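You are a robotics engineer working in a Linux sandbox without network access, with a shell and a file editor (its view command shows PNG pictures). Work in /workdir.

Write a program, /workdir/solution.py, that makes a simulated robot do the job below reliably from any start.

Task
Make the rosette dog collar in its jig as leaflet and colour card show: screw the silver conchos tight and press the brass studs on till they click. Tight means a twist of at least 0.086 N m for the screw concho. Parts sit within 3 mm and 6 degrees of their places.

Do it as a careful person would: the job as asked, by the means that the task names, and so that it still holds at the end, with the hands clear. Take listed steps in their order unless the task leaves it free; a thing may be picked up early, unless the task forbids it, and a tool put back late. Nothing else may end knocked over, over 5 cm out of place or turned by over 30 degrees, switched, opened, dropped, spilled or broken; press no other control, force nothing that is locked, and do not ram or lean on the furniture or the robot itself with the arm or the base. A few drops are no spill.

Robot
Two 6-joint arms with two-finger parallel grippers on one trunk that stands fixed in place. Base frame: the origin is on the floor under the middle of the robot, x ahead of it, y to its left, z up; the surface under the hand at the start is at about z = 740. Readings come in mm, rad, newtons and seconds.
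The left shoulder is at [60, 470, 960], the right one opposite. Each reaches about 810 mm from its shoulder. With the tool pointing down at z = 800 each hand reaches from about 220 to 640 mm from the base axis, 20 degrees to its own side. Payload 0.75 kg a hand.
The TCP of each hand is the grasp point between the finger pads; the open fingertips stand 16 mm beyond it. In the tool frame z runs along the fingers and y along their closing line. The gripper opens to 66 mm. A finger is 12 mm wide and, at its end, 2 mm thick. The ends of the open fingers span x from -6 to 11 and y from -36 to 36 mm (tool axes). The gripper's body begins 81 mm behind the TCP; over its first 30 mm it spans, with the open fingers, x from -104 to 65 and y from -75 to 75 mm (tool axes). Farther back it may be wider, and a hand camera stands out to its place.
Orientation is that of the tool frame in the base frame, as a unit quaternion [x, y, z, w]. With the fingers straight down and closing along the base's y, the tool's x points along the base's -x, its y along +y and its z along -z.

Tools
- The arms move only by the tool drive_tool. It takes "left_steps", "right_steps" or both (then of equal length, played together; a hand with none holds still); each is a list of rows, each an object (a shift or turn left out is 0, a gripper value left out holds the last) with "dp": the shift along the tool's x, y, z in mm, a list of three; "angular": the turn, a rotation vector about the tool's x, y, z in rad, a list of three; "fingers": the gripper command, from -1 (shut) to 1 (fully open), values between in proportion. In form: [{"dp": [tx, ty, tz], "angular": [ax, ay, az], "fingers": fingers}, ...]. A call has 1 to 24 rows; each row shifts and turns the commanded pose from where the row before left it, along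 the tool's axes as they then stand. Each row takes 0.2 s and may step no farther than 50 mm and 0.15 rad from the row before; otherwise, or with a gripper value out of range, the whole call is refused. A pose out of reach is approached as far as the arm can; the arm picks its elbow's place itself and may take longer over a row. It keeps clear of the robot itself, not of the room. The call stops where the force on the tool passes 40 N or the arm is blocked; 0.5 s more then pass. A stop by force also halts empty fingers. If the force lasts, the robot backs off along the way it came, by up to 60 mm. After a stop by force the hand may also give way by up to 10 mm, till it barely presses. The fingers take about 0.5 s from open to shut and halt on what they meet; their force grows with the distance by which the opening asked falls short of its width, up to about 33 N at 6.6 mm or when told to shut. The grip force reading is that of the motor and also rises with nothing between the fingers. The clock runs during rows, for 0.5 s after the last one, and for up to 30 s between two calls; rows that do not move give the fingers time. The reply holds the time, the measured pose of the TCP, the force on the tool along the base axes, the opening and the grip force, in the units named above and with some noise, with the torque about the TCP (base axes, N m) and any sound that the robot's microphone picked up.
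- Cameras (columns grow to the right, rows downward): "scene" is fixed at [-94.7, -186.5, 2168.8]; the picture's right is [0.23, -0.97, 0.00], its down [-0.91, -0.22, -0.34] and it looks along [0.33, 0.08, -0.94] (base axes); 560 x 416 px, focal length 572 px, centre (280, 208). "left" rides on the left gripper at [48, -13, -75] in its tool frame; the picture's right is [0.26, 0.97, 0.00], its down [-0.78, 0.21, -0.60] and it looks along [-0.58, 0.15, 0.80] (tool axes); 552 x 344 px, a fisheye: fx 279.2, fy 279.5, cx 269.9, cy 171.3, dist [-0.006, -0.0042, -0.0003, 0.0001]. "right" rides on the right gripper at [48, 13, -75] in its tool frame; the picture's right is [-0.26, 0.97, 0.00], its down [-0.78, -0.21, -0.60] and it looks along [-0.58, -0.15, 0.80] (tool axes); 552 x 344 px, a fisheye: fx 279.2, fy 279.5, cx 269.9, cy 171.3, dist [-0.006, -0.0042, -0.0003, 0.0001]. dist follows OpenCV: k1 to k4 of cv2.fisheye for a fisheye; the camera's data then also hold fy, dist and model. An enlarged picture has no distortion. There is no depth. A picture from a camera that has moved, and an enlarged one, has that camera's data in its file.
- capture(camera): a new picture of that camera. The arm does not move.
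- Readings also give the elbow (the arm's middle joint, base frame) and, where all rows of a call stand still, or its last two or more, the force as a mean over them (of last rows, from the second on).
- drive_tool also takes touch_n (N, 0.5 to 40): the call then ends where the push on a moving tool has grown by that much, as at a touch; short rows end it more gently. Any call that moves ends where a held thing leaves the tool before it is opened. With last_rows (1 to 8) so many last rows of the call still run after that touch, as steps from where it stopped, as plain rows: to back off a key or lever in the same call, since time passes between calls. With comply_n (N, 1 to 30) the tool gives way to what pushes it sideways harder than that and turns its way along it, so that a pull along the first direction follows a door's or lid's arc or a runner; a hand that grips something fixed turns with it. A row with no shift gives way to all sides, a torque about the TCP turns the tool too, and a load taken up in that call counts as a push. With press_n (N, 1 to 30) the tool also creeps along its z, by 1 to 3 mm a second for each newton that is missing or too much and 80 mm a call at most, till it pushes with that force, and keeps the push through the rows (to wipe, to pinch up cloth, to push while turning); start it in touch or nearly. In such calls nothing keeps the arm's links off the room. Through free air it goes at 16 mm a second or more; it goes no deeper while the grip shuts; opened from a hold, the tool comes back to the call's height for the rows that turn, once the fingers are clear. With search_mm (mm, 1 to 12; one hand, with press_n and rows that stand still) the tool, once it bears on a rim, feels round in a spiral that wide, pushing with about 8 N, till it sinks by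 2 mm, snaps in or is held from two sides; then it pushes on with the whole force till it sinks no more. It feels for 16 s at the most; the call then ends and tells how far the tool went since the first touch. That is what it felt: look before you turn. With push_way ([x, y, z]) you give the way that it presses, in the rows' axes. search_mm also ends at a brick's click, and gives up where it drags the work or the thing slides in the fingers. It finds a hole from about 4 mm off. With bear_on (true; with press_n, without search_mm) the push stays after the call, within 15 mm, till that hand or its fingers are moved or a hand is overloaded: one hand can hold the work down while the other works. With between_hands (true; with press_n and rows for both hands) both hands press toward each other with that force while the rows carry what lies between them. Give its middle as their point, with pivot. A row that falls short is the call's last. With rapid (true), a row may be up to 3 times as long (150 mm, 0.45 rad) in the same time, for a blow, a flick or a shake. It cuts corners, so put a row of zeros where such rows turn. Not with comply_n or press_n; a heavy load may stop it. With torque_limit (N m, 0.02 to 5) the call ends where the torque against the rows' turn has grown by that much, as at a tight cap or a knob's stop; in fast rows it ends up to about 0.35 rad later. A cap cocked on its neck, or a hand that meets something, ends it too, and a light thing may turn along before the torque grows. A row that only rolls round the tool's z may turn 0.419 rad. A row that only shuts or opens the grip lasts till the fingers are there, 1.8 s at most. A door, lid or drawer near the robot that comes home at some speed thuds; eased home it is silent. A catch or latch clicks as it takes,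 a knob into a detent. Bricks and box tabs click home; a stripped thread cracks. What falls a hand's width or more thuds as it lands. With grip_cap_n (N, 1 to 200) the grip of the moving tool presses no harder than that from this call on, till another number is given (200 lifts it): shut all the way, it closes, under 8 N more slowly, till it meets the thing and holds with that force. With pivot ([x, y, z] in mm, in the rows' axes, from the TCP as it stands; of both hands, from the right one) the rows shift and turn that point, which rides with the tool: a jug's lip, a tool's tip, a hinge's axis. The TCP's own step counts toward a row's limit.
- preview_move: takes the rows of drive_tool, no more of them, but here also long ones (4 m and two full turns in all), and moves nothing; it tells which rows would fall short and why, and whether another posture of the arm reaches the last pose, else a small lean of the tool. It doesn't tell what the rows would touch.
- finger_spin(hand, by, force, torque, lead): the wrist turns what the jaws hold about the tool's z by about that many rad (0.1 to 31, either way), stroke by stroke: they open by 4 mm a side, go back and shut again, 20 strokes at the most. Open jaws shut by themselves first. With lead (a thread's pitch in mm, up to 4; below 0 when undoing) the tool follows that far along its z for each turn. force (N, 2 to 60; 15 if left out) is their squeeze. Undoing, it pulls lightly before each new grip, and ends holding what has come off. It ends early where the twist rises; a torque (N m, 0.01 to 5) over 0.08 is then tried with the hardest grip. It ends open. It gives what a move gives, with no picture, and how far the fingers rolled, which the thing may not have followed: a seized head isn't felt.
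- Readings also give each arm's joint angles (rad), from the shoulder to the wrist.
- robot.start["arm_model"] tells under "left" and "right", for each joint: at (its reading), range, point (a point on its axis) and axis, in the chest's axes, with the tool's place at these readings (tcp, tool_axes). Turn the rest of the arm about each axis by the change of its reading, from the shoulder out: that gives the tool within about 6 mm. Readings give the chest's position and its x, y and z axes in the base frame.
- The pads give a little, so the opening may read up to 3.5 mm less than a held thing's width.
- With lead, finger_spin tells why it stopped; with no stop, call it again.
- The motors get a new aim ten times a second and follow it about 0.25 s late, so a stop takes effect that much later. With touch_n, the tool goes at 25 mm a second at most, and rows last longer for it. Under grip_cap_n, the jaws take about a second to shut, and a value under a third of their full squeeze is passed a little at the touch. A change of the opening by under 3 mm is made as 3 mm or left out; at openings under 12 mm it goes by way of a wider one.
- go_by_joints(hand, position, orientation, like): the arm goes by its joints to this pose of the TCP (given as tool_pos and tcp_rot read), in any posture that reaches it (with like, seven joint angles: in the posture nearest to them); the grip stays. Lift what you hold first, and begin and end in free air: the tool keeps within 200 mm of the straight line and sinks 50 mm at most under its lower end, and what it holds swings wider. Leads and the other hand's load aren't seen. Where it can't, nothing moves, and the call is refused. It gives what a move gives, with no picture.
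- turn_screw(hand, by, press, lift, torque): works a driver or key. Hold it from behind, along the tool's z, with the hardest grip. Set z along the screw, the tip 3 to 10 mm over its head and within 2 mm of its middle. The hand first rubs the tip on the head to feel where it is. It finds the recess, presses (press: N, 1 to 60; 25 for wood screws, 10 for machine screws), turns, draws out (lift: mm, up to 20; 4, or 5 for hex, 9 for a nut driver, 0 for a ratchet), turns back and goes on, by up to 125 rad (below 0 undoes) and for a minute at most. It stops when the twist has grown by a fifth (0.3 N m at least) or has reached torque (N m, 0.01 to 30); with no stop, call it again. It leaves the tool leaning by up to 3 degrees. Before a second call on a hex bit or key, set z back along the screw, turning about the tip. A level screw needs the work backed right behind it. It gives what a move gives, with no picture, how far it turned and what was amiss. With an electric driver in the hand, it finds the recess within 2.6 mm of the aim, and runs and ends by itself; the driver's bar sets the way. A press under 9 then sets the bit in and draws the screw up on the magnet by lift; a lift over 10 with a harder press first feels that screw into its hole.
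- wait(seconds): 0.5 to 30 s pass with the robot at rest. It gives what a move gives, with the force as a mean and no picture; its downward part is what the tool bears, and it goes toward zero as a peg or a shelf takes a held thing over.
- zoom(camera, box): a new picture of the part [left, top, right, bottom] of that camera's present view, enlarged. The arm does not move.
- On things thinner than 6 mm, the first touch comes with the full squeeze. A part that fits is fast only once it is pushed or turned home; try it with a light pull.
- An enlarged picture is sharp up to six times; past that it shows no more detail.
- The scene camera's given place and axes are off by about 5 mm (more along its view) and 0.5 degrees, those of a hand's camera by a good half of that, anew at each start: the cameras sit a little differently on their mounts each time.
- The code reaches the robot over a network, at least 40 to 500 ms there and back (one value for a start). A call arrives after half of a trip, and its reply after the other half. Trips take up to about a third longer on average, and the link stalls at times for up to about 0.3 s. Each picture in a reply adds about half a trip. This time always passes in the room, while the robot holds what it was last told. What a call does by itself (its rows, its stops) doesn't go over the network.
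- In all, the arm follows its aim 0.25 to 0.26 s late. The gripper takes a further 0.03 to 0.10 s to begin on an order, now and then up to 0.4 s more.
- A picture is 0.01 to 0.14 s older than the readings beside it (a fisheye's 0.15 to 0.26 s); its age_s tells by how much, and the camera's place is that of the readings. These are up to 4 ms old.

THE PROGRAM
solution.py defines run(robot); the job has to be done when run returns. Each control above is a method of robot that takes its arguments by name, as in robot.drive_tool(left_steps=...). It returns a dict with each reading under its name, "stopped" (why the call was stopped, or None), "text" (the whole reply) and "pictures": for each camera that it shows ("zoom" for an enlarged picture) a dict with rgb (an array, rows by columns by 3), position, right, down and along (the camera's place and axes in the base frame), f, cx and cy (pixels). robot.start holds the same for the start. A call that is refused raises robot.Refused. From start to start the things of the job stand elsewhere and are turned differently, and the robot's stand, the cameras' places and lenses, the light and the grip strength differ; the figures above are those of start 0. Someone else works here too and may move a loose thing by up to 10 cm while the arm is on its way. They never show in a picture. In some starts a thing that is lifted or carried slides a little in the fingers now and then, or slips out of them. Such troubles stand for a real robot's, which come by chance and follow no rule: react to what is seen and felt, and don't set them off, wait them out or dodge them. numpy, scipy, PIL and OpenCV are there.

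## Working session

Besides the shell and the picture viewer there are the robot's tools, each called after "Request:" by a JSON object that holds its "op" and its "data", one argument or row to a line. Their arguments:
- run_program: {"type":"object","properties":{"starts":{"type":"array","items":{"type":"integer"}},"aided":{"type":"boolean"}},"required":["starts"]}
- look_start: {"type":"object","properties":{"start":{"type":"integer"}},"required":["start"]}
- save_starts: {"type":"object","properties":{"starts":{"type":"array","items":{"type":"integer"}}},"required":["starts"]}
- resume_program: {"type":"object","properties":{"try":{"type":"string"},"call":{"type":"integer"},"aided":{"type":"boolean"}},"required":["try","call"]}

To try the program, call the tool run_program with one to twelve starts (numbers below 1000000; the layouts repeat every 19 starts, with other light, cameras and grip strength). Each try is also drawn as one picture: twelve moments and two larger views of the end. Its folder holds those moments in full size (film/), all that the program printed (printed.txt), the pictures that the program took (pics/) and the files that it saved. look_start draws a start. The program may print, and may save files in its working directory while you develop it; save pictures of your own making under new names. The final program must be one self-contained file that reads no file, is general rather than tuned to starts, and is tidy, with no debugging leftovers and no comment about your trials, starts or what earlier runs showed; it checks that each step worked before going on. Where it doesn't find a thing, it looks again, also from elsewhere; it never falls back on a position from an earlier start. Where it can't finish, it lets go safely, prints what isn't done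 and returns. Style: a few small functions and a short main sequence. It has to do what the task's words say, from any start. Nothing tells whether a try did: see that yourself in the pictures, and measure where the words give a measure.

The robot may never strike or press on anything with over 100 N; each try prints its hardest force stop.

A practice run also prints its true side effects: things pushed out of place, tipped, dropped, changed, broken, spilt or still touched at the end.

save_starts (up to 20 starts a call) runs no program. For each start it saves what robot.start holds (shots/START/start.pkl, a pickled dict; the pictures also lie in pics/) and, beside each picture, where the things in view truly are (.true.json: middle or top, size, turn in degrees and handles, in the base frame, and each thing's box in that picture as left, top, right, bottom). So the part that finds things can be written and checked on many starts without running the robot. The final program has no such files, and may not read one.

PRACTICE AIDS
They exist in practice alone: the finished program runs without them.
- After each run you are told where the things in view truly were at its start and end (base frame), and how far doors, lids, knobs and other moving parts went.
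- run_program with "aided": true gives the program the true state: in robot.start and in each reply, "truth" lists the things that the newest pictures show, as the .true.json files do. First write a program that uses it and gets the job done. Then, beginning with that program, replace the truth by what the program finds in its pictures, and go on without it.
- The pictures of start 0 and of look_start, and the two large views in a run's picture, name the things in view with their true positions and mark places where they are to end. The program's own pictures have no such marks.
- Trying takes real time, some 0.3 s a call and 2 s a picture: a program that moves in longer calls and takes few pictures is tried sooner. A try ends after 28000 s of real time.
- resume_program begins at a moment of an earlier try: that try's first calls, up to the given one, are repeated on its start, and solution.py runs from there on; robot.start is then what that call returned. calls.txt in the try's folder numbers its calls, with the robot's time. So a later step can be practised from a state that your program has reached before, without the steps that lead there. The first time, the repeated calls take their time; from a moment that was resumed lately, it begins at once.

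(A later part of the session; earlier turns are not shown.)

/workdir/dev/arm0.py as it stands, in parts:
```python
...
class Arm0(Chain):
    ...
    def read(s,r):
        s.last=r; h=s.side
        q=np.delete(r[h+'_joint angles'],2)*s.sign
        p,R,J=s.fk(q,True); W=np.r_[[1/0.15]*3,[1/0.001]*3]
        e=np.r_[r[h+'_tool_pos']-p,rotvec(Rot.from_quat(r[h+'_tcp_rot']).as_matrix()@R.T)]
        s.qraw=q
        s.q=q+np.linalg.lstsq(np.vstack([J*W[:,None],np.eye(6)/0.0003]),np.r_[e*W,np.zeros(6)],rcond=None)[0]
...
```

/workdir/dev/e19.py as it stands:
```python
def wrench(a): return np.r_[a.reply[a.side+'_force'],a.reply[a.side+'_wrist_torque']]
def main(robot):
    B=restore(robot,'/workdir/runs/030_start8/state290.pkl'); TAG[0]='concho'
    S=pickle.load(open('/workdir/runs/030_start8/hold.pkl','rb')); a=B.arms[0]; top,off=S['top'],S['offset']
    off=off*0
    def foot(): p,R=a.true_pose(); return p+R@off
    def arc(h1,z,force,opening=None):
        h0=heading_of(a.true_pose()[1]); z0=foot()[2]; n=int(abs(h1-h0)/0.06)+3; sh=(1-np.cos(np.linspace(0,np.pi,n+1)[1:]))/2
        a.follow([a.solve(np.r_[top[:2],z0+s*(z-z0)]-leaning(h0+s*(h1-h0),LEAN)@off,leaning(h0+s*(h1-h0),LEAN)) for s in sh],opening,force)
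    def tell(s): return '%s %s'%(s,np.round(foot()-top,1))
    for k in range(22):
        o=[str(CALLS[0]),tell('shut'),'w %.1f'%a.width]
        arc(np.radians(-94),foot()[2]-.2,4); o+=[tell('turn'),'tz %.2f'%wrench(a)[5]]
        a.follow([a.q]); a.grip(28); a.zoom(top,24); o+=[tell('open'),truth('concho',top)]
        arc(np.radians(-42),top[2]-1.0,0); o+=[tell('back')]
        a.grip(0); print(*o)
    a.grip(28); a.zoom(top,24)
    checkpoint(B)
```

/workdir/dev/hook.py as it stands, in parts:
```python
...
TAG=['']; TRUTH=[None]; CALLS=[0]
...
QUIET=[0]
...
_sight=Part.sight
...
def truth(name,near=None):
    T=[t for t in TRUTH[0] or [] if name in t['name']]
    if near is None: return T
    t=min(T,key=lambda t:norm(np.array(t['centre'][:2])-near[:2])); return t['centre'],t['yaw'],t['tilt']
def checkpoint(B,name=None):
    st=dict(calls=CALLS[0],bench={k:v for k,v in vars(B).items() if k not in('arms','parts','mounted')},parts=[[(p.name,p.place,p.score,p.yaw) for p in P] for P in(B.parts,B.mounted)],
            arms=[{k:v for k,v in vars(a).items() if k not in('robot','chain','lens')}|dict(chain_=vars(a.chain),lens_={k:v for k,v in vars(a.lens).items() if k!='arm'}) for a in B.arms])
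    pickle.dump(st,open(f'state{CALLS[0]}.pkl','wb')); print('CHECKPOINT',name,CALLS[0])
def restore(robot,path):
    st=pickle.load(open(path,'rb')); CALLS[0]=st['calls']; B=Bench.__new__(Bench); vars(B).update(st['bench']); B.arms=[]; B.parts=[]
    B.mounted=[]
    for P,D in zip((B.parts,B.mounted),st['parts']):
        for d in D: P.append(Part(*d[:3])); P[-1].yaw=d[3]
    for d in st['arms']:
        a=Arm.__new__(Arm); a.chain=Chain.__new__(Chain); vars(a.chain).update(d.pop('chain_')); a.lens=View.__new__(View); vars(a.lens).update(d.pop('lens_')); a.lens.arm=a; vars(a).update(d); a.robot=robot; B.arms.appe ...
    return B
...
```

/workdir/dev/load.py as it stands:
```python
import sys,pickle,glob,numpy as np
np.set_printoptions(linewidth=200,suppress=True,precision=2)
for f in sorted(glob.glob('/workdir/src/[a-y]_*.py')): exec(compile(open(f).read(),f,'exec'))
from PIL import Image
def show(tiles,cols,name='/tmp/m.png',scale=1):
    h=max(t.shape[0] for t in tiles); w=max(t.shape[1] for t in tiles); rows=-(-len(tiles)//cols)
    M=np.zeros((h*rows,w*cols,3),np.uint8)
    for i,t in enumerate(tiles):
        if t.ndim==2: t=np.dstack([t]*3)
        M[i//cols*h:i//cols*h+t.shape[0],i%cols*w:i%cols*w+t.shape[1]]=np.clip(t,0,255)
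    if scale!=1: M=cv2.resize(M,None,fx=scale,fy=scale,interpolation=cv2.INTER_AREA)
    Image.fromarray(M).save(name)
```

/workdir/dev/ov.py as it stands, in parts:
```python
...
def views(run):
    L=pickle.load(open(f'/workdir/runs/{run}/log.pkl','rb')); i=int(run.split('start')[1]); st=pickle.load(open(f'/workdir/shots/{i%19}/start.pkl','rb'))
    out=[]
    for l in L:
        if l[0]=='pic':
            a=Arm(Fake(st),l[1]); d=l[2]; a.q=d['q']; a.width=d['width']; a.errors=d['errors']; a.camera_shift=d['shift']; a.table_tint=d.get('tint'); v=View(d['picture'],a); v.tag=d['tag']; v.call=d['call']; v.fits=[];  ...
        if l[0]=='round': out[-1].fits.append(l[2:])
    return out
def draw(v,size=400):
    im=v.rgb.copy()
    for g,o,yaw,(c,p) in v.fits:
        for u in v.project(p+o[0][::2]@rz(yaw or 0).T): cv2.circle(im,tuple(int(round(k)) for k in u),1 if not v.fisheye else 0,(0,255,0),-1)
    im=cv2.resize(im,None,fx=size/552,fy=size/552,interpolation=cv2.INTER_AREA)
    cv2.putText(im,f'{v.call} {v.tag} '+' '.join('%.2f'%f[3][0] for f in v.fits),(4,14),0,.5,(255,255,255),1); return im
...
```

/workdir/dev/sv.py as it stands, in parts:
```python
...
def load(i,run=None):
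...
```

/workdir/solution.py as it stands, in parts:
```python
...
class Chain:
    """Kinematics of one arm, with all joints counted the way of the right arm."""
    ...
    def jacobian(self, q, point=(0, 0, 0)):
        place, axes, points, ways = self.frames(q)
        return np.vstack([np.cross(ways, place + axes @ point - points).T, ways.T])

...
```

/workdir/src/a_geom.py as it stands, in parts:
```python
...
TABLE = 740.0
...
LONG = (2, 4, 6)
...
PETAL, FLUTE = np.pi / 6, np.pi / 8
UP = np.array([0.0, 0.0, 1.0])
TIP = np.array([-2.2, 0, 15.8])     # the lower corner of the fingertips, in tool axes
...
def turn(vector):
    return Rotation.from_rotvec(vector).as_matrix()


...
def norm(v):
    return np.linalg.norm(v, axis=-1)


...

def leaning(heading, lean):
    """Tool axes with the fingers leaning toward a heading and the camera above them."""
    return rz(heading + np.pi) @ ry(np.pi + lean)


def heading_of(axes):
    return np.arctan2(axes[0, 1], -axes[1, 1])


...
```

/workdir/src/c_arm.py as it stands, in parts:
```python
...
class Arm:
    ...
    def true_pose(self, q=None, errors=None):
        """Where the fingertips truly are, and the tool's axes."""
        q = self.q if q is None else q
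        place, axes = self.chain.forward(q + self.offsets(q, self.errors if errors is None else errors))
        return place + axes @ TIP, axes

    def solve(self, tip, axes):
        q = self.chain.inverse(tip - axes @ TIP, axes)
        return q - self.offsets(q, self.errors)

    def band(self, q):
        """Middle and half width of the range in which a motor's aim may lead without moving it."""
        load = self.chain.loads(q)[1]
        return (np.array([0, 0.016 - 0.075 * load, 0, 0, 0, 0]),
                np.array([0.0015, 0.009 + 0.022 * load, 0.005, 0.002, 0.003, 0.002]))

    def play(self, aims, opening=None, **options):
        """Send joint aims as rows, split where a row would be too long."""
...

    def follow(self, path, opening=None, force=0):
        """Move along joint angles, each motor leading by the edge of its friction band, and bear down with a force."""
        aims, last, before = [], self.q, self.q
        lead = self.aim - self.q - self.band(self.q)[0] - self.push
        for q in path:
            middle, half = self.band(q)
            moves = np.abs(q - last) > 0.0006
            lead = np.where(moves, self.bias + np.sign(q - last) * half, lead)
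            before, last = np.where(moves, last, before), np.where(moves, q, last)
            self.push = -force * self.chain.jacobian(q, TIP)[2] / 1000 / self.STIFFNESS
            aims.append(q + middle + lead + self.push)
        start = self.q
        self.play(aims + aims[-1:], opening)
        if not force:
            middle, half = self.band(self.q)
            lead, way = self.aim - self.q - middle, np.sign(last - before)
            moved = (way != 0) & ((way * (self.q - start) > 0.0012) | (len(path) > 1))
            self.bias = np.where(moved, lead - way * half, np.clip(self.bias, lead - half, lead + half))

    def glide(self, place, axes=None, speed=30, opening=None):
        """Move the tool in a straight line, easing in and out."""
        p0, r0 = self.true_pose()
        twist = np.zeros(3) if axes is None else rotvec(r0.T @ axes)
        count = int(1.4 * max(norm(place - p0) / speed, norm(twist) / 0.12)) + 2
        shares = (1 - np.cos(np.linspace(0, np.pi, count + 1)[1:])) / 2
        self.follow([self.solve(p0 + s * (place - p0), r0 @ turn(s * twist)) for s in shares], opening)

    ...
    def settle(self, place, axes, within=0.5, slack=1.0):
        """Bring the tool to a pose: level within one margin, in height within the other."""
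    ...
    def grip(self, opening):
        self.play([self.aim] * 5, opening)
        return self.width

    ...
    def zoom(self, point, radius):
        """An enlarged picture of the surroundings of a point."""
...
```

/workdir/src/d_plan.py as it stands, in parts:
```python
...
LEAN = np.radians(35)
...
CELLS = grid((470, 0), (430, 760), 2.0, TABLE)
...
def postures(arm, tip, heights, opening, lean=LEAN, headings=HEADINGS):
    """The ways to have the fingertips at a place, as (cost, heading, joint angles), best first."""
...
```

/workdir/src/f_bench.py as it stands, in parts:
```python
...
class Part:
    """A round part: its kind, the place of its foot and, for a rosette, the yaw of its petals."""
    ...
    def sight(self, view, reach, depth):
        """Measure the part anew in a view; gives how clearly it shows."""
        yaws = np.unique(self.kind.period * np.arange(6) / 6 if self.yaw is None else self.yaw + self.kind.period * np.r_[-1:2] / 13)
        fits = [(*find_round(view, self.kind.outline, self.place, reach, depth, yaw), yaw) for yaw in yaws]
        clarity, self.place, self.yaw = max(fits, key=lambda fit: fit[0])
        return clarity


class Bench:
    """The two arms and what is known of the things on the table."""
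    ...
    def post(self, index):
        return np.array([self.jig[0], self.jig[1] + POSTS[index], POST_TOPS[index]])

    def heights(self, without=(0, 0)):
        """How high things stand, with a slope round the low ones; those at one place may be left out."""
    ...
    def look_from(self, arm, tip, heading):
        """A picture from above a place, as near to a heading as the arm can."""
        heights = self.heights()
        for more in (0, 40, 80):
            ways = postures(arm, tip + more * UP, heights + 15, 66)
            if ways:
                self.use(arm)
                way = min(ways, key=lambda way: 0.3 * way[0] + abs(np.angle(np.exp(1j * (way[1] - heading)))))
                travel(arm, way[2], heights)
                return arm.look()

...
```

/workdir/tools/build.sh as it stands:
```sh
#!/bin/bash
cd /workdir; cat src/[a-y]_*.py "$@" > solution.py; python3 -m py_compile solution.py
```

Request:
{"op": "resume_program", "data": {
  "try": "030_start8",
  "call": 290,
  "aided": true
}}

```text
start 8: the program ran to its end; ended at 861 s after 134 calls; force stops 0; side effects: none; picture: runs/032_start8/film.png
truly, at the start (base frame, mm): face strap middle [518.0, -7.0, 756.0], turned -89.0 degrees; large leather rosette middle [498.0, 324.0, 760.0], turned -86.0 degrees; large leather rosette middle [503.0, 266.0, 760.0], turned -86.0 degrees; large leather rosette middle [494.0, 382.0, 760.0], turned -86.0 degrees; small leather rosette middle [443.0, 262.0, 760.0], turned -86.0 degrees; small leather rosette middle [434.0, 377.0, 760.0], turned -86.0 degrees; small leather rosette middle [438.0, 319.0, 760.0], turned -86.0 degrees; screw concho middle [532.0, -299.0, 745.0], turned -35.0 degrees; screw concho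 middle [452.0, -113.0, 745.0], turned 28.0 degrees; screw concho middle [412.0, -196.0, 745.0], turned 39.0 degrees; brass stud middle [385.0, -58.0, 746.0], turned 134.0 degrees; brass stud middle [440.0, 92.0, 746.0], turned 132.0 degrees; brass stud middle [670.0, -139.0, 746.0], turned 78.0 degrees; brass stud middle [479.0, -274.0, 746.0], turned 138.0 degrees; brass stud middle [412.0, 137.0, 746.0], turned -52.0 degrees; brass stud middle [468.0, 55.0, 746.0], turned -8.0 degrees
truly, at the end (base frame, mm): face strap middle [587.0, 21.0, 758.0], turned -90.0 degrees; large leather rosette middle [587.0, 105.0, 762.0], turned -53.0 degrees; large leather rosette middle [587.0, 20.0, 762.0], turned -61.0 degrees; large leather rosette middle [588.0, -65.0, 762.0], turned -144.0 degrees; small leather rosette middle [587.0, 105.0, 767.0], turned -89.0 degrees; small leather rosette middle [434.0, 377.0, 760.0], turned -86.0 degrees; small leather rosette middle [438.0, 319.0, 760.0], turned -86.0 degrees; screw concho middle [532.0, -299.0, 745.0], turned -35.0 degrees; screw concho middle [587.0, 105.0, 776.0], turned 48.0 degrees; screw concho middle [412.0, -196.0, 745.0], turned 39.0 degrees; brass stud middle [385.0, -58.0, 746.0], turned 134.0 degrees; brass stud middle [440.0, 92.0, 746.0], turned 132.0 degrees; brass stud middle [670.0, -139.0, 746.0], turned 78.0 degrees; brass stud middle [479.0, -274.0, 746.0], turned 138.0 degrees; brass stud middle [412.0, 137.0, 746.0], turned -52.0 degrees; brass stud middle [468.0, 55.0, 746.0], turned -8.0 degrees
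.1] tz 0.15 open [ 1.2  0.1 -0.2] ([587.0, 105.0, 778.0], -151.0, 0) back [ 0.2  0.2 -1. ]
320 shut [-0.   0.1 -0.8] w 17.8 turn [ 0.8  0.  -0.2] tz 0.17 open [ 2.3 -0.6  0.9] ([588.0, 105.0, 778.0], 158.0, 0) back [ 0.1  0.4 -1.6]
326 shut [-0.3 -0.1 -1.3] w 17.8 turn [ 0.7  0.3 -0.3] tz 0.17 open [ 1.9 -0.1 -0.4] ([587.0, 105.0, 778.0], 107.0, 0) back [-0.3  0.  -0.5]
332 shut [-0.6  0.2 -0.6] w 17.9 turn [ 0.5 -0.1  0. ] tz 0.16 open [ 1.4 -0.4  0.2] ([588.0, 105.0, 778.0], 54.0, 0) back [ 0.2  1.8 -2. ]
338 shut [-1.4  0.7 -1.8] w 17.9 turn [ 0.6  0.8 -1.2] tz -0.07 open [ 1.1  0.5 -1.2] ([587.0, 105.0, 778.0], 5.0, 0) back [-2.7  1.7 -6.9]
344 shut [-1.8  1.2 -2.2] w 18.0 turn [ 0.8  1.9 -2.4] tz 0.21 open [ 0.8  1.9 -2.7] ([587.0, 105.0, 778.0], -49.0, 0) back [-0.5  0.  -2.1]
350 shut [-0.8 -0.  -1.8] w 17.9 turn [ 0.4  0.1 -1.2] tz 0.17 open [ 1.6  0.2 -2.7] ([587.0, 105.0, 778.0], -100.0, 0) back [-0.3  1.5 -2.4]
356 shut [-0.9  1.  -2.2] w 17.9 turn [ 0.4  1.4 -1.2] tz 0.16 open [ 0.7  1.1 -1.6] ([587.0, 105.0, 778.0], -152.0, 0) back [-1.6  0.5 -2.5]
362 shut [-0.9  1.2 -2.4] w 17.8 turn [ 1.   0.6 -1.6] tz 0.17 open [ 2.6 -0.   0.1] ([587.0, 105.0, 777.0], 157.0, 0) back [-0.5  0.1 -2.6]
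368 shut [-0.8  0.3 -2.1] w 17.8 turn [ 0.1  1.3 -1.6] tz 0.21 open [ 0.5  1.2 -1.7] ([587.0, 105.0, 777.0], 105.0, 0) back [-1.2  0.7 -3.1]
374 shut [-1.   0.7 -2.6] w 17.9 turn [ 0.9  0.3 -1.9] tz 0.13 open [ 1.2  0.4 -2.6] ([587.0, 105.0, 777.0], 54.0, 0) back [-0.   1.  -1.4]
380 shut [-0.3  0.8 -1. ] w 17.9 turn [ 0.3  0.8 -0.6] tz 0.14 open [1.6 0.1 1.2] ([587.0, 105.0, 777.0], 4.0, 0) back [-0.9  0.5 -2.8]
386 shut [-1.1  0.7 -2.5] w 18.0 turn [ 0.7  0.3 -1.9] tz 0.19 open [ 1.4  0.3 -3.4] ([587.0, 105.0, 777.0], -48.0, 0) back [-2.4  1.3 -5. ]
392 shut [-1.1  1.3 -0.8] w 18.0 turn [ 1.2  1.9 -2.2] tz 0.17 open [1.5 0.7 0.3] ([587.0, 105.0, 777.0], -103.0, 0) back [-3.   0.6 -5.6]
398 shut [-2.1  0.9 -3.2] w 17.8 turn [ 1.1  1.4 -3. ] tz 0.20 open [ 2.6  0.3 -1.3] ([587.0, 105.0, 777.0], -157.0, 0) back [-0.7  0.8 -1.8]
404 shut [-1.2  0.7 -1.4] w 17.7 turn [ 0.9  0.8 -0.9] tz 0.16 open [ 1.3  0.6 -0.5] ([587.0, 105.0, 777.0], 151.0, 0) back [-0.7 -0.3 -1.3]
410 shut [-0.7 -0.2 -0.9] w 17.9 turn [ 0.4  0.4 -0.3] tz 0.16 open [ 0.5  0.5 -0.5] ([587.0, 105.0, 777.0], 100.0, 0) back [-0.9  1.5 -3.4]
416 shut [-1.4  1.  -3.1] w 17.9 turn [ 0.5  0.9 -2.4] tz 0.18 open [ 1.1  0.6 -2.4] ([587.0, 105.0, 776.0], 48.0, 0) back [-1.8  2.3 -4.7]
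CHECKPOINT None 424
```

```bash
cd /workdir; python3 - <<'E'
import pickle,numpy as np,json,glob
np.set_printoptions(precision=1,suppress=True,linewidth=200)
L=pickle.load(open('/workdir/runs/032_start8/log.pkl','rb'))
P=[l[2] for l in L if l[0]=='play']
for name,k in (('turn',0),('relieve',1),('open',2),('back',3),('shut',4)):
    A=np.array([(d['aim']-d['q'])*1000 for d in P[k:110:5]]); Q=np.array([d['q']*1000 for d in P[k:110:5]])
    print(name,'lead',A.mean(0),'sd',A.std(0),'| q',Q.mean(0),'sd',Q.std(0))
for d in P[3:110:5]: print(d['call'],(d['aim']-d['q'])*1000,d['tip'],d['aim']*1000)
st=pickle.load(open('/workdir/shots/8/start.pkl','rb')); print(st['arm_model']['left']['range'])
print(open(glob.glob('/workdir/shots/8/**/*scene*.true.json',recursive=True)[0]).read()[:900])
E
ls -la --time-style=full-iso runs/032_start8 | head; ls -la --time-style=full-iso dev/e19.py
```

```text
turn lead [ 1.5  8.  13.   7.  -3.9  7.5] sd [1.4 6.4 9.9 2.8 6.5 3.1] | q [ -421.1  1187.6   607.9  -618.3  1214.1 -1684.4] sd [ 1.7  5.1 10.2  5.1  7.7  6.8]
relieve lead [  1.1  -7.3  17.3  -0.2 -10.6   6.4] sd [1.4 4.2 6.3 2.8 4.6 2.9] | q [ -420.7  1192.5   598.1  -618.1  1219.9 -1683.3] sd [1.8 3.9 6.3 5.  5.7 5.4]
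open lead [ 1.3 -7.9 17.6 -0.2 -8.3  5.5] sd [1.1 4.3 9.1 2.6 6.2 3.3] | q [ -420.9  1193.1   597.9  -618.1  1217.6 -1682.4] sd [1.5 3.8 9.1 5.  8.4 6.7]
back lead [ -1.5 -38.7  12.2   7.4  -7.   -7.8] sd [1.2 2.1 3.1 5.5 4.4 6.4] | q [ -569.4   878.7  1243.4  -224.3   456.7 -2748.5] sd [1.1 2.1 5.5 5.8 6.5 6.6]
shut lead [ -1.  -36.4  10.    5.1  -5.3  -4. ] sd [1.6 2.4 3.  6.9 3.7 8.7] | q [ -570.    876.4  1245.6  -222.    455.  -2752.3] sd [0.9 2.7 5.6 7.3 6.  8.9]
295 [  0.3 -33.7  13.9   4.5  -9.9  -4.1] [587.1 104.4 765.2] [ -568.2   851.   1261.1  -218.2   447.1 -2749.6]
301 [ -0.4 -36.2  11.2   5.2  -9.8  -7.3] [588.8 101.4 770.3] [ -571.3   844.5  1251.5  -217.9   447.2 -2756.5]
307 [ -1.7 -38.5  12.8  12.1  -8.5 -12.7] [590.  101.9 771.6] [ -570.2   842.   1248.8  -213.5   453.1 -2758.2]
313 [ -0.1 -36.8  10.4   7.6  -7.2  -2.9] [589.  101.4 772.4] [ -570.7   839.8  1251.6  -214.5   451.6 -2759.2]
319 [  0.7 -37.9  14.2  -3.  -12.3  -0.5] [589.9 101.8 772.4] [ -569.9   841.4  1248.   -212.3   453.8 -2757. ]
325 [ -0.2 -38.6  13.    0.7 -10.4  -3.8] [589.8 102.  771.8] [ -569.1   840.3  1251.9  -223.    448.8 -2751.6]
331 [ -0.4 -36.7  11.3   4.  -10.6   0.3] [589.5 101.7 772.9] [ -570.    839.6  1250.6  -219.3   450.7 -2759.2]
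337 [ -1.9 -35.1   4.9   5.4  -1.8  -2.9] [589.9 103.5 771.4] [ -569.5   841.4  1250.9  -216.9   450.4 -2754. ]
343 [ -1.3 -38.    8.1   7.1  -0.6 -10.4] [587.1 103.3 766.5] [ -571.8   843.1  1260.9  -216.5   446.4 -2755. ]
349 [ -2.5 -39.9  12.4  14.   -7.6 -16. ] [589.3 101.7 771.3] [ -571.2   840.1  1249.7  -216.3   455.2 -2760.5]
355 [ -2.4 -38.3   8.7  13.   -0.2 -14.6] [589.5 103.1 771. ] [ -570.3   838.3  1256.4  -214.3   449.9 -2759.6]
361 [ -2.  -39.4  15.    4.9 -13.9  -4.8] [588.2 102.2 770.9] [ -572.2   839.8  1252.5  -214.    455.3 -2757.7]
367 [ -1.4 -38.9  10.7  10.   -0.5 -10.3] [589.3 101.8 770.8] [ -571.9   838.8  1258.6  -215.1   444.6 -2755.5]
373 [ -2.1 -40.7  16.6   7.3 -12.7  -9.6] [588.5 102.4 770.3] [ -571.2   839.3  1256.   -217.7   451.5 -2756.8]
379 [ -3.9 -38.    7.7  16.6  -0.8 -19.6] [589.7 102.6 772. ] [ -572.    837.5  1255.3  -213.4   448.3 -2759.6]
385 [ -2.9 -40.3  14.6   7.8  -9.4  -9.4] [588.9 102.2 770.6] [ -572.2   840.2  1252.2  -215.2   455.2 -2760.1]
391 [ -0.3 -40.3  13.8  -5.1  -6.6   7.4] [587.4 102.9 768.4] [ -572.3   837.9  1265.3  -217.8   442.6 -2757.4]
397 [ -1.7 -43.   19.3   9.1 -13.6 -13. ] [586.8 102.3 767.8] [ -571.7   837.8  1266.9  -225.1   442.4 -2751.3]
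403 [ -2.3 -41.   15.2   6.8  -7.4  -5.6] [589.1 102.5 771.6] [ -571.5   835.1  1261.1  -218.7   446.4 -2752.9]
409 [ -2.9 -39.9  10.2  17.2  -2.2 -18.2] [589.1 101.3 772.1] [ -572.1   837.2  1252.8  -217.5   453.7 -2756.6]
415 [ -1.4 -40.8  12.3   5.3  -5.   -2.6] [588.9 103.2 770. ] [ -570.    838.3  1255.9  -216.5   452.8 -2756.5]
421 [ -3.3 -39.9  11.8  11.4  -3.4 -11.4] [588.  104.  768.7] [ -571.2   837.4  1264.8  -218.5   445.8 -2753.6]
[[-3.05433, 3.05433], [-1.81514, 1.22173], [0.0, 0.0], [0.03491, 3.10669], [-3.05433, 3.05433], [-1.8326, 2.19911], [-3.05433, 3.05433]]
{"time_s": 0.0, "things": [{"name": "face strap", "centre": [518.0, -7.0, 756.0], "size": [336.0, 24.0, 4.0], "yaw": -89.0, "tilt": 0, "foot_top_z": [754.0, 758.0], "box": [213, 243, 328, 312]}, {"name": "large leather rosette", "centre": [498.0, 324.0, 760.0], "size": [38.0, 38.0, 4.0], "yaw": -86.0, "tilt": 0, "foot_top_z": [758.0, 762.0], "box": [169, 219, 187, 226]}, {"name": "large leather rosette", "centre": [503.0, 266.0, 760.0], "size": [38.0, 38.0, 4.0], "yaw": -86.0, "tilt": 0, "foot_top_z": [758.0, 762.0], "box": [182, 226, 200, 233]}, {"name": "large leather rosette", "centre": [494.0, 382.0, 760.0], "size": [38.0, 38.0, 4.0], "yaw": -86.0, "tilt": 0, "foot_top_z": [758.0, 762.0], "box": [158, 213, 174, 220]}, {"name": "small leather rosette", "centre": [443.0, 262.0, 760.0], "size": [27.0, 27.0, 4.0], "yaw": -86.0, "tilt": 0, "foot_top_z": [758.0, 762.0], "box": [159, 232, 1
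total 28684
drwxr-xr-x  4 agent agent     4096 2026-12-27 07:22:03.016013504 +0000 .
drwxr-xr-x 65 agent agent     4096 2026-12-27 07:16:48.832003790 +0000 ..
-rw-r--r--  1 agent agent     9261 1970-01-01 00:00:00.000000000 +0000 calls.txt
drwxr-xr-x  2 agent agent     4096 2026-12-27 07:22:03.000013504 +0000 film
-rw-r--r--  1 agent agent  1124765 1970-01-01 00:00:00.000000000 +0000 film.png
-rw-r--r--  1 agent agent 21415606 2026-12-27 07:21:49.388013083 +0000 log.pkl
drwxr-xr-x  2 agent agent     4096 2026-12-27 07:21:49.360013082 +0000 pics
-rw-r--r--  1 agent agent     3108 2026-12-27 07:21:49.372013082 +0000 printed.txt
-rw-r--r--  1 agent agent    62461 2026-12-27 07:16:48.836118355 +0000 solution.py
-rw-r--r-- 1 agent agent 1114 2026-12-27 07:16:42.730450860 +0000 dev/e19.py
```

```bash
cd /workdir; for d in runs/028_start*; do ls -l --time-style=full-iso $d/solution.py $d/log.pkl | awk '{print $7,$9}' | tr '\n' ' '; tail -1 $d/calls.txt | cut -c1-60; done; cat > dev/t23.py <<'E'
exec(open('/workdir/dev/load.py').read())
np.set_printoptions(precision=1,suppress=True,linewidth=200)
L=pickle.load(open('/workdir/runs/032_start8/log.pkl','rb'))
st=pickle.load(open('/workdir/shots/8/start.pkl','rb')); C=Chain(st,'left')
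P=[l[2] for l in L if l[0]=='play']
D=P[3:110:5]; A=np.array([(d['aim']-d['q']) for d in D]); m=A.mean(0)
for d,a in zip(D,A):
    J=C.jacobian(d['q']); e=J@(m-a); print(d['call'],e[:3],e[3:]*1000,d['force'],d['torque'])
u,s,vt=np.linalg.svd(A-m,full_matrices=False); print(s/np.sqrt(len(A))*1000); print(np.round(vt,2))
E
python3 dev/t23.py
```

```text
07:03:50.395979722 runs/028_start19/log.pkl 06:58:48.469073055 runs/028_start19/solution.py 132 334.1 s zoom
07:04:02.759980104 runs/028_start21/log.pkl 06:59:05.713622345 runs/028_start21/solution.py 147 366.8 s zoom
07:03:49.731979701 runs/028_start22/log.pkl 06:58:48.385785214 runs/028_start22/solution.py 136 348.6 s zoom
07:03:49.191979684 runs/028_start24/log.pkl 06:58:48.027704963 runs/028_start24/solution.py 134 336.0 s zoom
07:03:56.323979905 runs/028_start25/log.pkl 06:59:05.392064633 runs/028_start25/solution.py 131 339.6 s zoom
07:03:51.107979744 runs/028_start26/log.pkl 06:58:47.818328058 runs/028_start26/solution.py 134 380.4 s zoom
07:02:57.087978073 runs/028_start28/log.pkl 06:59:03.009537251 runs/028_start28/solution.py 72 242.6 s drive_tool
07:03:28.447979043 runs/028_start29/log.pkl 06:59:03.598374320 runs/028_start29/solution.py 98 278.3 s capture
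295 [ 0.2 -1.4  3.5] [-1.8 -3.1 -0.8] [14.0, -7.4, -5.4] [0.04, 0.2, -0.01]
301 [-0.7 -0.3  0.9] [ 1.7  0.3 -2.3] [15.2, -9.5, -6.1] [0.14, 0.18, -0.08]
307 [-0.2 -0.3  0.3] [-1.3  0.9 -1.7] [15.1, -9.7, -5.8] [0.04, 0.24, -0.01]
313 [-0.8 -0.6  0.5] [-2.1  2.1  2.8] [13.0, -7.9, -6.2] [-0.06, -0.02, 0.04]
319 [-0.6 -0.5  0.5] [ 5.3  0.2 -2.4] [12.6, -7.1, -5.6] [0.03, 0.25, -0.01]
325 [-0.5 -0.2 -0.1] [ 4.1  0.6 -2.1] [9.9, -5.5, -5.8] [-0.01, 0.1, 0.01]
331 [-0.8 -0.2  0.5] [0.1 3.8 3.2] [14.8, -9.2, -6.5] [0.05, 0.16, -0.01]
337 [-0.4  1.   0.2] [-0.9 -0.6  4.5] [5.9, -3.7, -6.5] [-0.12, -0.16, 0.05]
343 [-0.1  0.2 -0.4] [ 0.3 -3.9 -1.4] [15.5, -8.7, -6.9] [0.04, 0.29, 0.0]
349 [-0.1  0.1 -0.6] [-0.7  1.4 -2.6] [15.8, -8.6, -6.4] [0.07, 0.25, -0.05]
355 [ 0.3  0.2 -0.2] [-2.5 -3.3 -0.6] [15.8, -9.0, -6.1] [0.12, 0.21, -0.05]
361 [-0.2  0.4 -0.1] [2.4 4.2 0.5] [12.7, -6.7, -6.5] [0.01, 0.2, -0.05]
367 [ 0.5 -0.4  0.1] [-2.8 -4.1  0.4] [14.4, -9.0, -7.6] [-0.02, 0.0, 0.02]
373 [ 0.2  0.  -0.2] [ 1.8  2.3 -2. ] [11.5, -7.2, -5.0] [0.04, 0.26, -0.05]
379 [ 0.4  0.9 -0.4] [-2.5 -2.5 -1.4] [15.0, -8.7, -6.5] [0.2, 0.22, -0.1]
385 [ 0.5  0.6 -0.4] [ 0.9  1.1 -0.2] [16.3, -9.4, -6.7] [0.06, 0.31, -0.03]
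391 [ 0.3  0.2 -0.6] [ 2.5 -0.5  5. ] [15.7, -10.0, -6.8] [0.07, 0.16, -0.02]
397 [ 0.2 -0.6 -0.8] [ 2.   2.3 -4.6] [10.8, -6.8, -7.7] [-0.01, -0.01, 0.03]
403 [ 0.7  0.2 -0.4] [-0.8  0.2  2.3] [8.2, -4.0, -6.0] [-0.1, -0.21, 0.03]
409 [ 0.2  0.1 -0.8] [-3.2 -1.  -1.3] [14.1, -7.6, -5.9] [0.0, 0.09, 0.03]
415 [ 0.1  0.1 -1.1] [-0.5  0.9  3.5] [8.1, -5.5, -7.1] [-0.1, -0.06, 0.04]
421 [ 0.8  0.6 -0.5] [-2.1 -1.4  1.6] [16.9, -8.8, -6.4] [0.05, 0.22, -0.06]
[8.7 4.8 2.2 1.5 0.9 0.6]
[[-0.1 -0.  -0.1  0.6  0.3 -0.7]
 [ 0.   0.2 -0.6 -0.1  0.7  0.3]
 [ 0.2  0.8 -0.4  0.1 -0.5 -0.1]
 [-0.1 -0.1  0.   0.8 -0.1  0.6]
 [ 0.4  0.5  0.7  0.1  0.4  0. ]
 [ 0.9 -0.4 -0.2  0.1 -0.1  0. ]]
```

```bash
cd /workdir
cat > dev/t24.py <<'E'
import sys
sys.argv=['x']
exec(open('/workdir/dev/ov.py').read().split("if __name__")[0])
V=[v for v in views('032_start8') if not v.fisheye]; tiles=[]
for k,v in enumerate(V):
    t=min([t for t in v.truth if 'concho' in t['name']],key=lambda t:abs(t['centre'][0]-587)); ty=t['yaw']
    c=Part('concho',np.array([589.7,101.7,772.])); cl=c.sight(v,3,4); cl=c.sight(v,1,2)
    r=Part('yellow',np.array([589.7,101.7,765.])); rl=r.sight(v,3,4)
    R=Part('teal',np.array([589.7,101.7,760.])); Rl=R.sight(v,3,4)
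    print(v.call,'%.2f'%cl,c.place,'z+adv %.2f'%(c.place[2]+k*52/360*.8),'dyaw %.1f'%((np.degrees(c.yaw)-ty+11)%22.5-11),'| %.2f'%rl,r.place[2].round(1),'| %.2f'%Rl,R.place[2].round(1),'tip',v.tip[2].round(1))
    v.fits=[(0,p.kind.outline,p.yaw,(x,p.place)) for p,x in((c,cl),(r,rl),(R,Rl))]; tiles.append(draw(v,540))
show(tiles[::4],3)
E
python3 dev/t24.py
```

```text
294 0.92 [590.73 102.04 773.88] z+adv 773.88 dyaw -0.2 | 0.59 765.4 | 0.39 760.3 tip 770.9
300 0.83 [590.06 101.6  773.93] z+adv 774.05 dyaw -0.2 | 0.54 766.8 | 0.48 760.3 tip 765.6
306 0.90 [590.85 101.62 773.56] z+adv 773.79 dyaw -0.0 | 0.60 765.4 | 0.41 760.1 tip 767.0
312 0.91 [590.38 102.02 773.89] z+adv 774.23 dyaw -0.5 | 0.61 765.7 | 0.38 760.4 tip 772.1
318 0.91 [590.7  102.07 773.63] z+adv 774.09 dyaw -0.7 | 0.59 765.2 | 0.37 760.3 tip 773.2
324 0.92 [590.93 102.22 773.46] z+adv 774.04 dyaw -0.5 | 0.59 765.4 | 0.36 760.2 tip 774.3
330 0.90 [590.22 102.3  773.3 ] z+adv 773.99 dyaw -0.3 | 0.59 765.7 | 0.37 760.2 tip 773.0
336 0.97 [590.88 102.34 773.46] z+adv 774.27 dyaw 0.2 | 0.60 765.3 | 0.38 760.1 tip 773.6
342 0.93 [590.82 101.71 773.4 ] z+adv 774.33 dyaw -1.2 | 0.59 765.5 | 0.38 760.5 tip 772.2
348 0.93 [590.03 101.95 773.23] z+adv 774.27 dyaw 0.2 | 0.63 765.7 | 0.42 760.3 tip 770.7
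354 0.94 [590.03 101.96 772.85] z+adv 774.01 dyaw -1.2 | 0.60 765.5 | 0.39 760.1 tip 770.7
360 0.92 [590.84 102.06 773.01] z+adv 774.28 dyaw -0.0 | 0.52 765.8 | 0.43 760.5 tip 771.8
366 0.96 [590.75 101.36 772.66] z+adv 774.05 dyaw 0.5 | 0.57 765.4 | 0.41 760.2 tip 773.5
372 0.97 [590.09 102.58 772.76] z+adv 774.26 dyaw 0.0 | 0.63 765.3 | 0.41 760.2 tip 771.7
378 0.96 [590.67 102.16 772.81] z+adv 774.43 dyaw 0.2 | 0.58 765.4 | 0.40 760.3 tip 770.8
384 0.93 [590.7  102.52 772.81] z+adv 774.54 dyaw -0.2 | 0.63 765.7 | 0.41 760.4 tip 774.6
390 0.93 [590.47 102.01 772.21] z+adv 774.06 dyaw -0.8 | 0.63 765.2 | 0.40 760.0 tip 770.0
396 0.92 [590.86 101.69 772.49] z+adv 774.46 dyaw -0.3 | 0.63 765.7 | 0.38 760.4 tip 773.7
402 0.96 [590.93 101.49 772.17] z+adv 774.25 dyaw -0.5 | 0.59 765.5 | 0.37 760.2 tip 772.1
408 0.96 [590.52 101.52 772.46] z+adv 774.66 dyaw 0.7 | 0.62 765.5 | 0.35 760.5 tip 772.9
414 0.97 [589.86 102.61 772.44] z+adv 774.75 dyaw -0.5 | 0.62 765.5 | 0.35 760.3 tip 772.9
420 0.93 [590.77 102.1  771.89] z+adv 774.31 dyaw -1.0 | 0.62 765.6 | 0.38 760.2 tip 771.0
424 0.94 [588.94 101.96 770.94] z+adv 773.49 dyaw -1.0 | 0.65 764.6 | 0.41 759.4 tip 771.3
```

View /tmp/m.png

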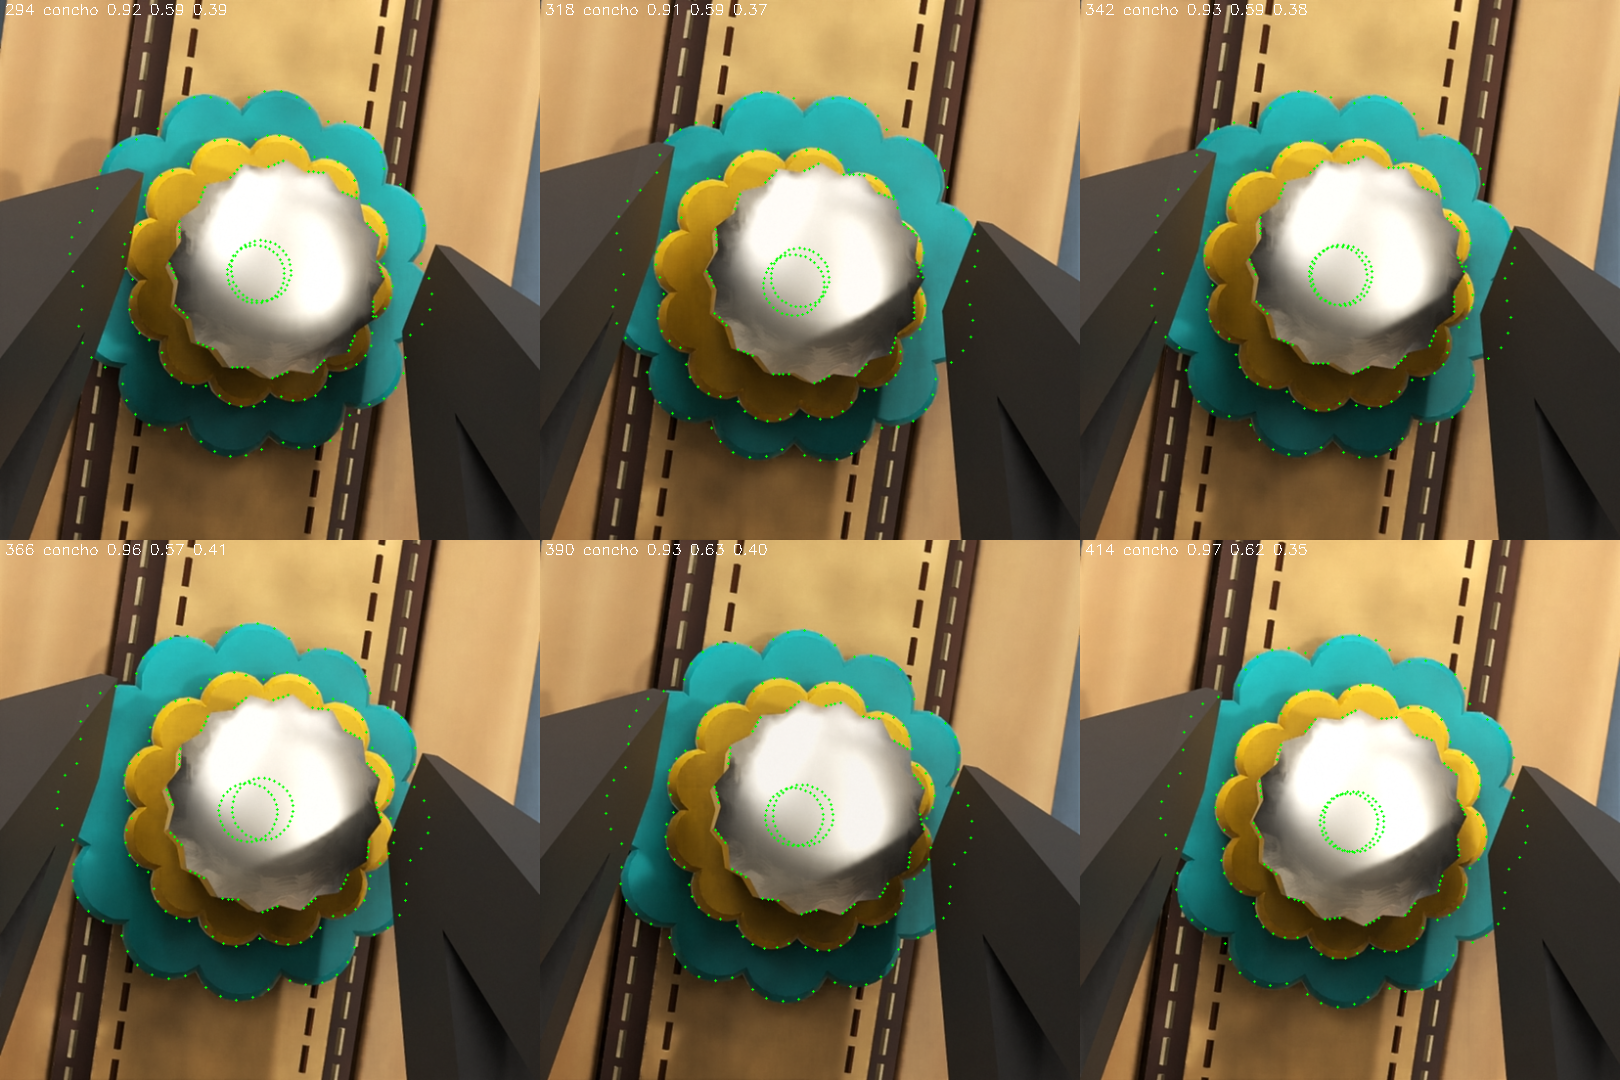

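```bash
cd /workdir; cat dev/sv.py; cat > dev/t25.py <<'E'
exec(open('/workdir/dev/load.py').read())
class Fake:
    def __init__(s,start): s.start=start
st=pickle.load(open('/workdir/shots/8/start.pkl','rb')); B=Bench(Fake(st))
for x in (437,487,537,587):
  for y in (-30,20,70):
    B.jig=np.array([x,y*1.]); B.tall=np.clip(TABLE+10+1.7*(CELLS[...,0]-x-42),TABLE,TABLE+270)*(CELLS[...,0]>x+40); B.low=np.full(CELLS.shape[:2],TABLE+18.)
    out=[]
    for i in LONG:
        H=B.heights(B.post(i)); row=[]
        for lean in (25,30,35,40,45,50):
            best=0
            for a in B.arms:
                hs=sorted(int(round(np.degrees(w[1]))) for w in postures(a,B.post(i)-2*UP,H,30,np.radians(lean)))
                run=0
                for k,h in enumerate(hs):
                    run=run+3 if k and h-hs[k-1]==3 else 0; best=max(best,run)
            row.append(best)
        out.append(row)
    print(x,y,*out)
E
python3 dev/t25.py
```

```text
exec(open('/workdir/dev/load.py').read())
class Fake:
    def __init__(s,start): s.start=start
def load(i,run=None):
    run=run or glob.glob(f'/workdir/runs/0[12][90]_start{i}')[-1] if run is None and 0 else (run or f'/workdir/runs/{"019" if i<10 else "020"}_start{i}')
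    L=pickle.load(open(run+'/log.pkl','rb')); st=pickle.load(open(f'/workdir/shots/{i%19}/start.pkl','rb'))
    arms=[Arm(Fake(st),h) for h in('left','right')]; V=[]; T={}
    for l in L:
        if l[0]=='pic' and l[2]['tag']:
            a=arms[l[1]=='right']; d=l[2]; a.q=d['q']; a.width=d['width']; a.errors=d['errors'].copy() if len(d['errors'])==13 else np.zeros(13); a.camera_shift=d.get('shift',np.zeros(3)); v=View(d['picture'],a); v.tag=d['tag']; v.call=d['call']; v.err=d['errors']; V.append(v)
            for t in d['truth'] or []: T[(t['name'],tuple(t['centre']))]=t
    return arms,V,list(T.values())
def loadc(i):
    arms,V,T=load(i); jig,E,Sh=pickle.load(open(f'/tmp/cal{i}.pkl','rb'))
    for a,e,s in zip(arms,E,Sh): a.errors=e; a.camera_shift=s
    for v in V: v.locate()
    return arms,V,T,jig
437 -30 [105, 99, 93, 84, 84, 90] [93, 90, 87, 78, 75, 81] [147, 132, 111, 102, 108, 105]
437 20 [138, 123, 108, 102, 99, 102] [87, 84, 84, 72, 72, 75] [111, 105, 93, 87, 84, 90]
437 70 [150, 132, 123, 123, 123, 114] [114, 108, 96, 90, 87, 93] [84, 84, 81, 75, 69, 75]
487 -30 [81, 81, 81, 72, 69, 69] [69, 72, 72, 66, 63, 63] [108, 105, 93, 84, 84, 93]
487 20 [105, 99, 93, 84, 81, 90] [63, 69, 69, 66, 60, 60] [84, 84, 84, 72, 72, 72]
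487 70 [129, 120, 102, 96, 99, 102] [87, 87, 84, 75, 72, 78] [60, 66, 66, 66, 57, 57]
537 -30 [57, 60, 63, 66, 54, 54] [45, 51, 57, 57, 54, 51] [81, 81, 81, 72, 69, 72]
537 20 [75, 78, 78, 72, 66, 69] [39, 48, 51, 54, 51, 48] [60, 66, 66, 66, 57, 57]
537 70 [96, 96, 93, 78, 78, 87] [63, 63, 69, 66, 60, 60] [36, 45, 51, 54, 48, 45]
587 -30 [27, 39, 45, 48, 48, 45] [3, 24, 33, 42, 45, 36] [54, 60, 63, 63, 54, 54]
587 20 [51, 57, 60, 60, 54, 51] [0, 18, 30, 36, 39, 36] [30, 39, 48, 51, 48, 45]
587 70 [69, 69, 72, 66, 63, 63] [33, 45, 48, 51, 48, 45] [0, 12, 27, 36, 39, 36]
```

```bash
cd /workdir; python3 - <<'E'
p='src/c_arm.py'; s=open(p).read()
a=s.index('    def follow('); b=s.index('    def glide(')
s=s[:a]+'''    def follow(self, path, opening=None, forces=None):
        """Move along joint angles, each motor leading by the edge of its friction band.

        In touch with something, forces tells how hard to bear down at each step. In free air the bands are learnt."""
        aims, last, before = [], self.q, self.q
        lead = self.aim - self.q - self.band(self.q)[0] - self.push
        for q, force in zip(path, np.zeros(len(path)) if forces is None else forces):
            middle, half = self.band(q)
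            moves = np.abs(q - last) > 0.0006
            lead = np.where(moves, self.bias + np.sign(q - last) * half, lead)
            before, last = np.where(moves, last, before), np.where(moves, q, last)
            self.push = -force * self.chain.jacobian(q, TIP)[2] / 1000 / self.STIFFNESS
            aims.append(q + middle + lead + self.push)
        start = self.q
        self.play(aims + aims[-1:], opening)
        if forces is None:
            middle, half = self.band(self.q)
            lead, way = self.aim - self.q - middle, np.sign(last - before)
            moved = (way != 0) & ((way * (self.q - start) > 0.0012) | (len(path) > 1))
            self.bias = np.where(moved, lead - way * half, np.clip(self.bias, lead - half, lead + half))

'''+s[b:]
s=s.replace('''        shares = (1 - np.cos(np.linspace(0, np.pi, count + 1)[1:])) / 2
        self.follow([self.solve(p0 + s * (place - p0), r0 @ turn(s * twist)) for s in shares], opening)''','''        self.follow([self.solve(p0 + s * (place - p0), r0 @ turn(s * twist)) for s in eased(count)], opening)''')
s=s.replace("self.play([self.aim] * 5, opening)","self.play([self.aim] * 2, opening)")
open(p,'w').write(s)
p='src/a_geom.py'; s=open(p).read()
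s=s.replace('''def leaning(''','''def wrapped(angle, period=2 * np.pi):
    return (angle + period / 2) % period - period / 2


def eased(count):
    """Shares of a move that starts and ends gently."""
    return (1 - np.cos(np.linspace(0, np.pi, count + 1)[1:])) / 2


def leaning(''')
open(p,'w').write(s)
p='src/f_bench.py'; s=open(p).read()
s=s.replace("abs(np.angle(np.exp(1j * (way[1] - heading))))","abs(wrapped(way[1] - heading))")
open(p,'w').write(s)
E
cat > dev/e20.py <<'E'
def wrench(a): return np.r_[a.reply[a.side+'_force'],a.reply[a.side+'_wrist_torque']]
def swing(arm, tip, heading, opening, force=None):
    start, axes = arm.true_pose()
    sweep = wrapped(heading - heading_of(axes))
    shares = eased(int(abs(sweep) / 0.1) + 2)
    path = [arm.q] + [arm.solve(start + s * (tip - start), leaning(heading - (1 - s) * sweep, LEAN)) for s in shares]
    arm.follow(path, opening, force and force * np.r_[0, np.ones(len(shares) - 1), 0])
def look(arm, part):
    view=arm.zoom(part.place+8*UP,20); part.yaw=None; QUIET[0]=1
    _sight(part,view,3,3); c=_sight(part,view,1,1.5); QUIET[0]=0
    return c
def main(robot):
    B=restore(robot,'/workdir/runs/030_start8/state290.pkl'); TAG[0]='concho'
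    S=pickle.load(open('/workdir/runs/030_start8/hold.pkl','rb')); a=B.arms[0]; top=S['top']
    first,last=np.radians([-40,-96]); C=Part('concho',top.copy())
    swing(a,a.true_pose()[0],last,0,4); a.grip(30); look(a,C); end=C.place; z=C.place[2]-1.5
    swing(a,np.r_[end[:2],z],first,30); look(a,C); drift=end-C.place; z-=drift[2]; print('drift',drift)
    stuck=0
    for k in range(60):
        tip=np.r_[C.place[:2],z]; off=a.true_pose()[0]-tip; n=CALLS[0]
        if norm(off[:2])>1.5 or abs(off[2])>1.3: a.settle(tip,leaning(first,LEAN),1.2,1.0)
        yaw=C.yaw
        swing(a,a.true_pose()[0]*[0,0,1]+C.place*[1,1,0]+drift,last,0,4); w=a.width; e=a.true_pose()[0]-tip-drift; tz=wrench(a)[5]
        swing(a,tip,first,30); c=look(a,C)
        d=np.degrees(wrapped(C.yaw-yaw,FLUTE))
        print(CALLS[0],np.round(off,1),'w',w,np.round(e,1),'tz',tz,'d %.1f z %.1f c %.2f'%(d,C.place[2],c),*truth('concho',top)[0][2:],truth('concho',top)[1],truth('small',top)[1],truth('large',top)[1])
        stuck=stuck+1 if abs(d)<4 else 0
        if stuck==6: break
    checkpoint(B)
E
tools/build.sh dev/hook.py dev/e20.py
```

```text
(no output)
```

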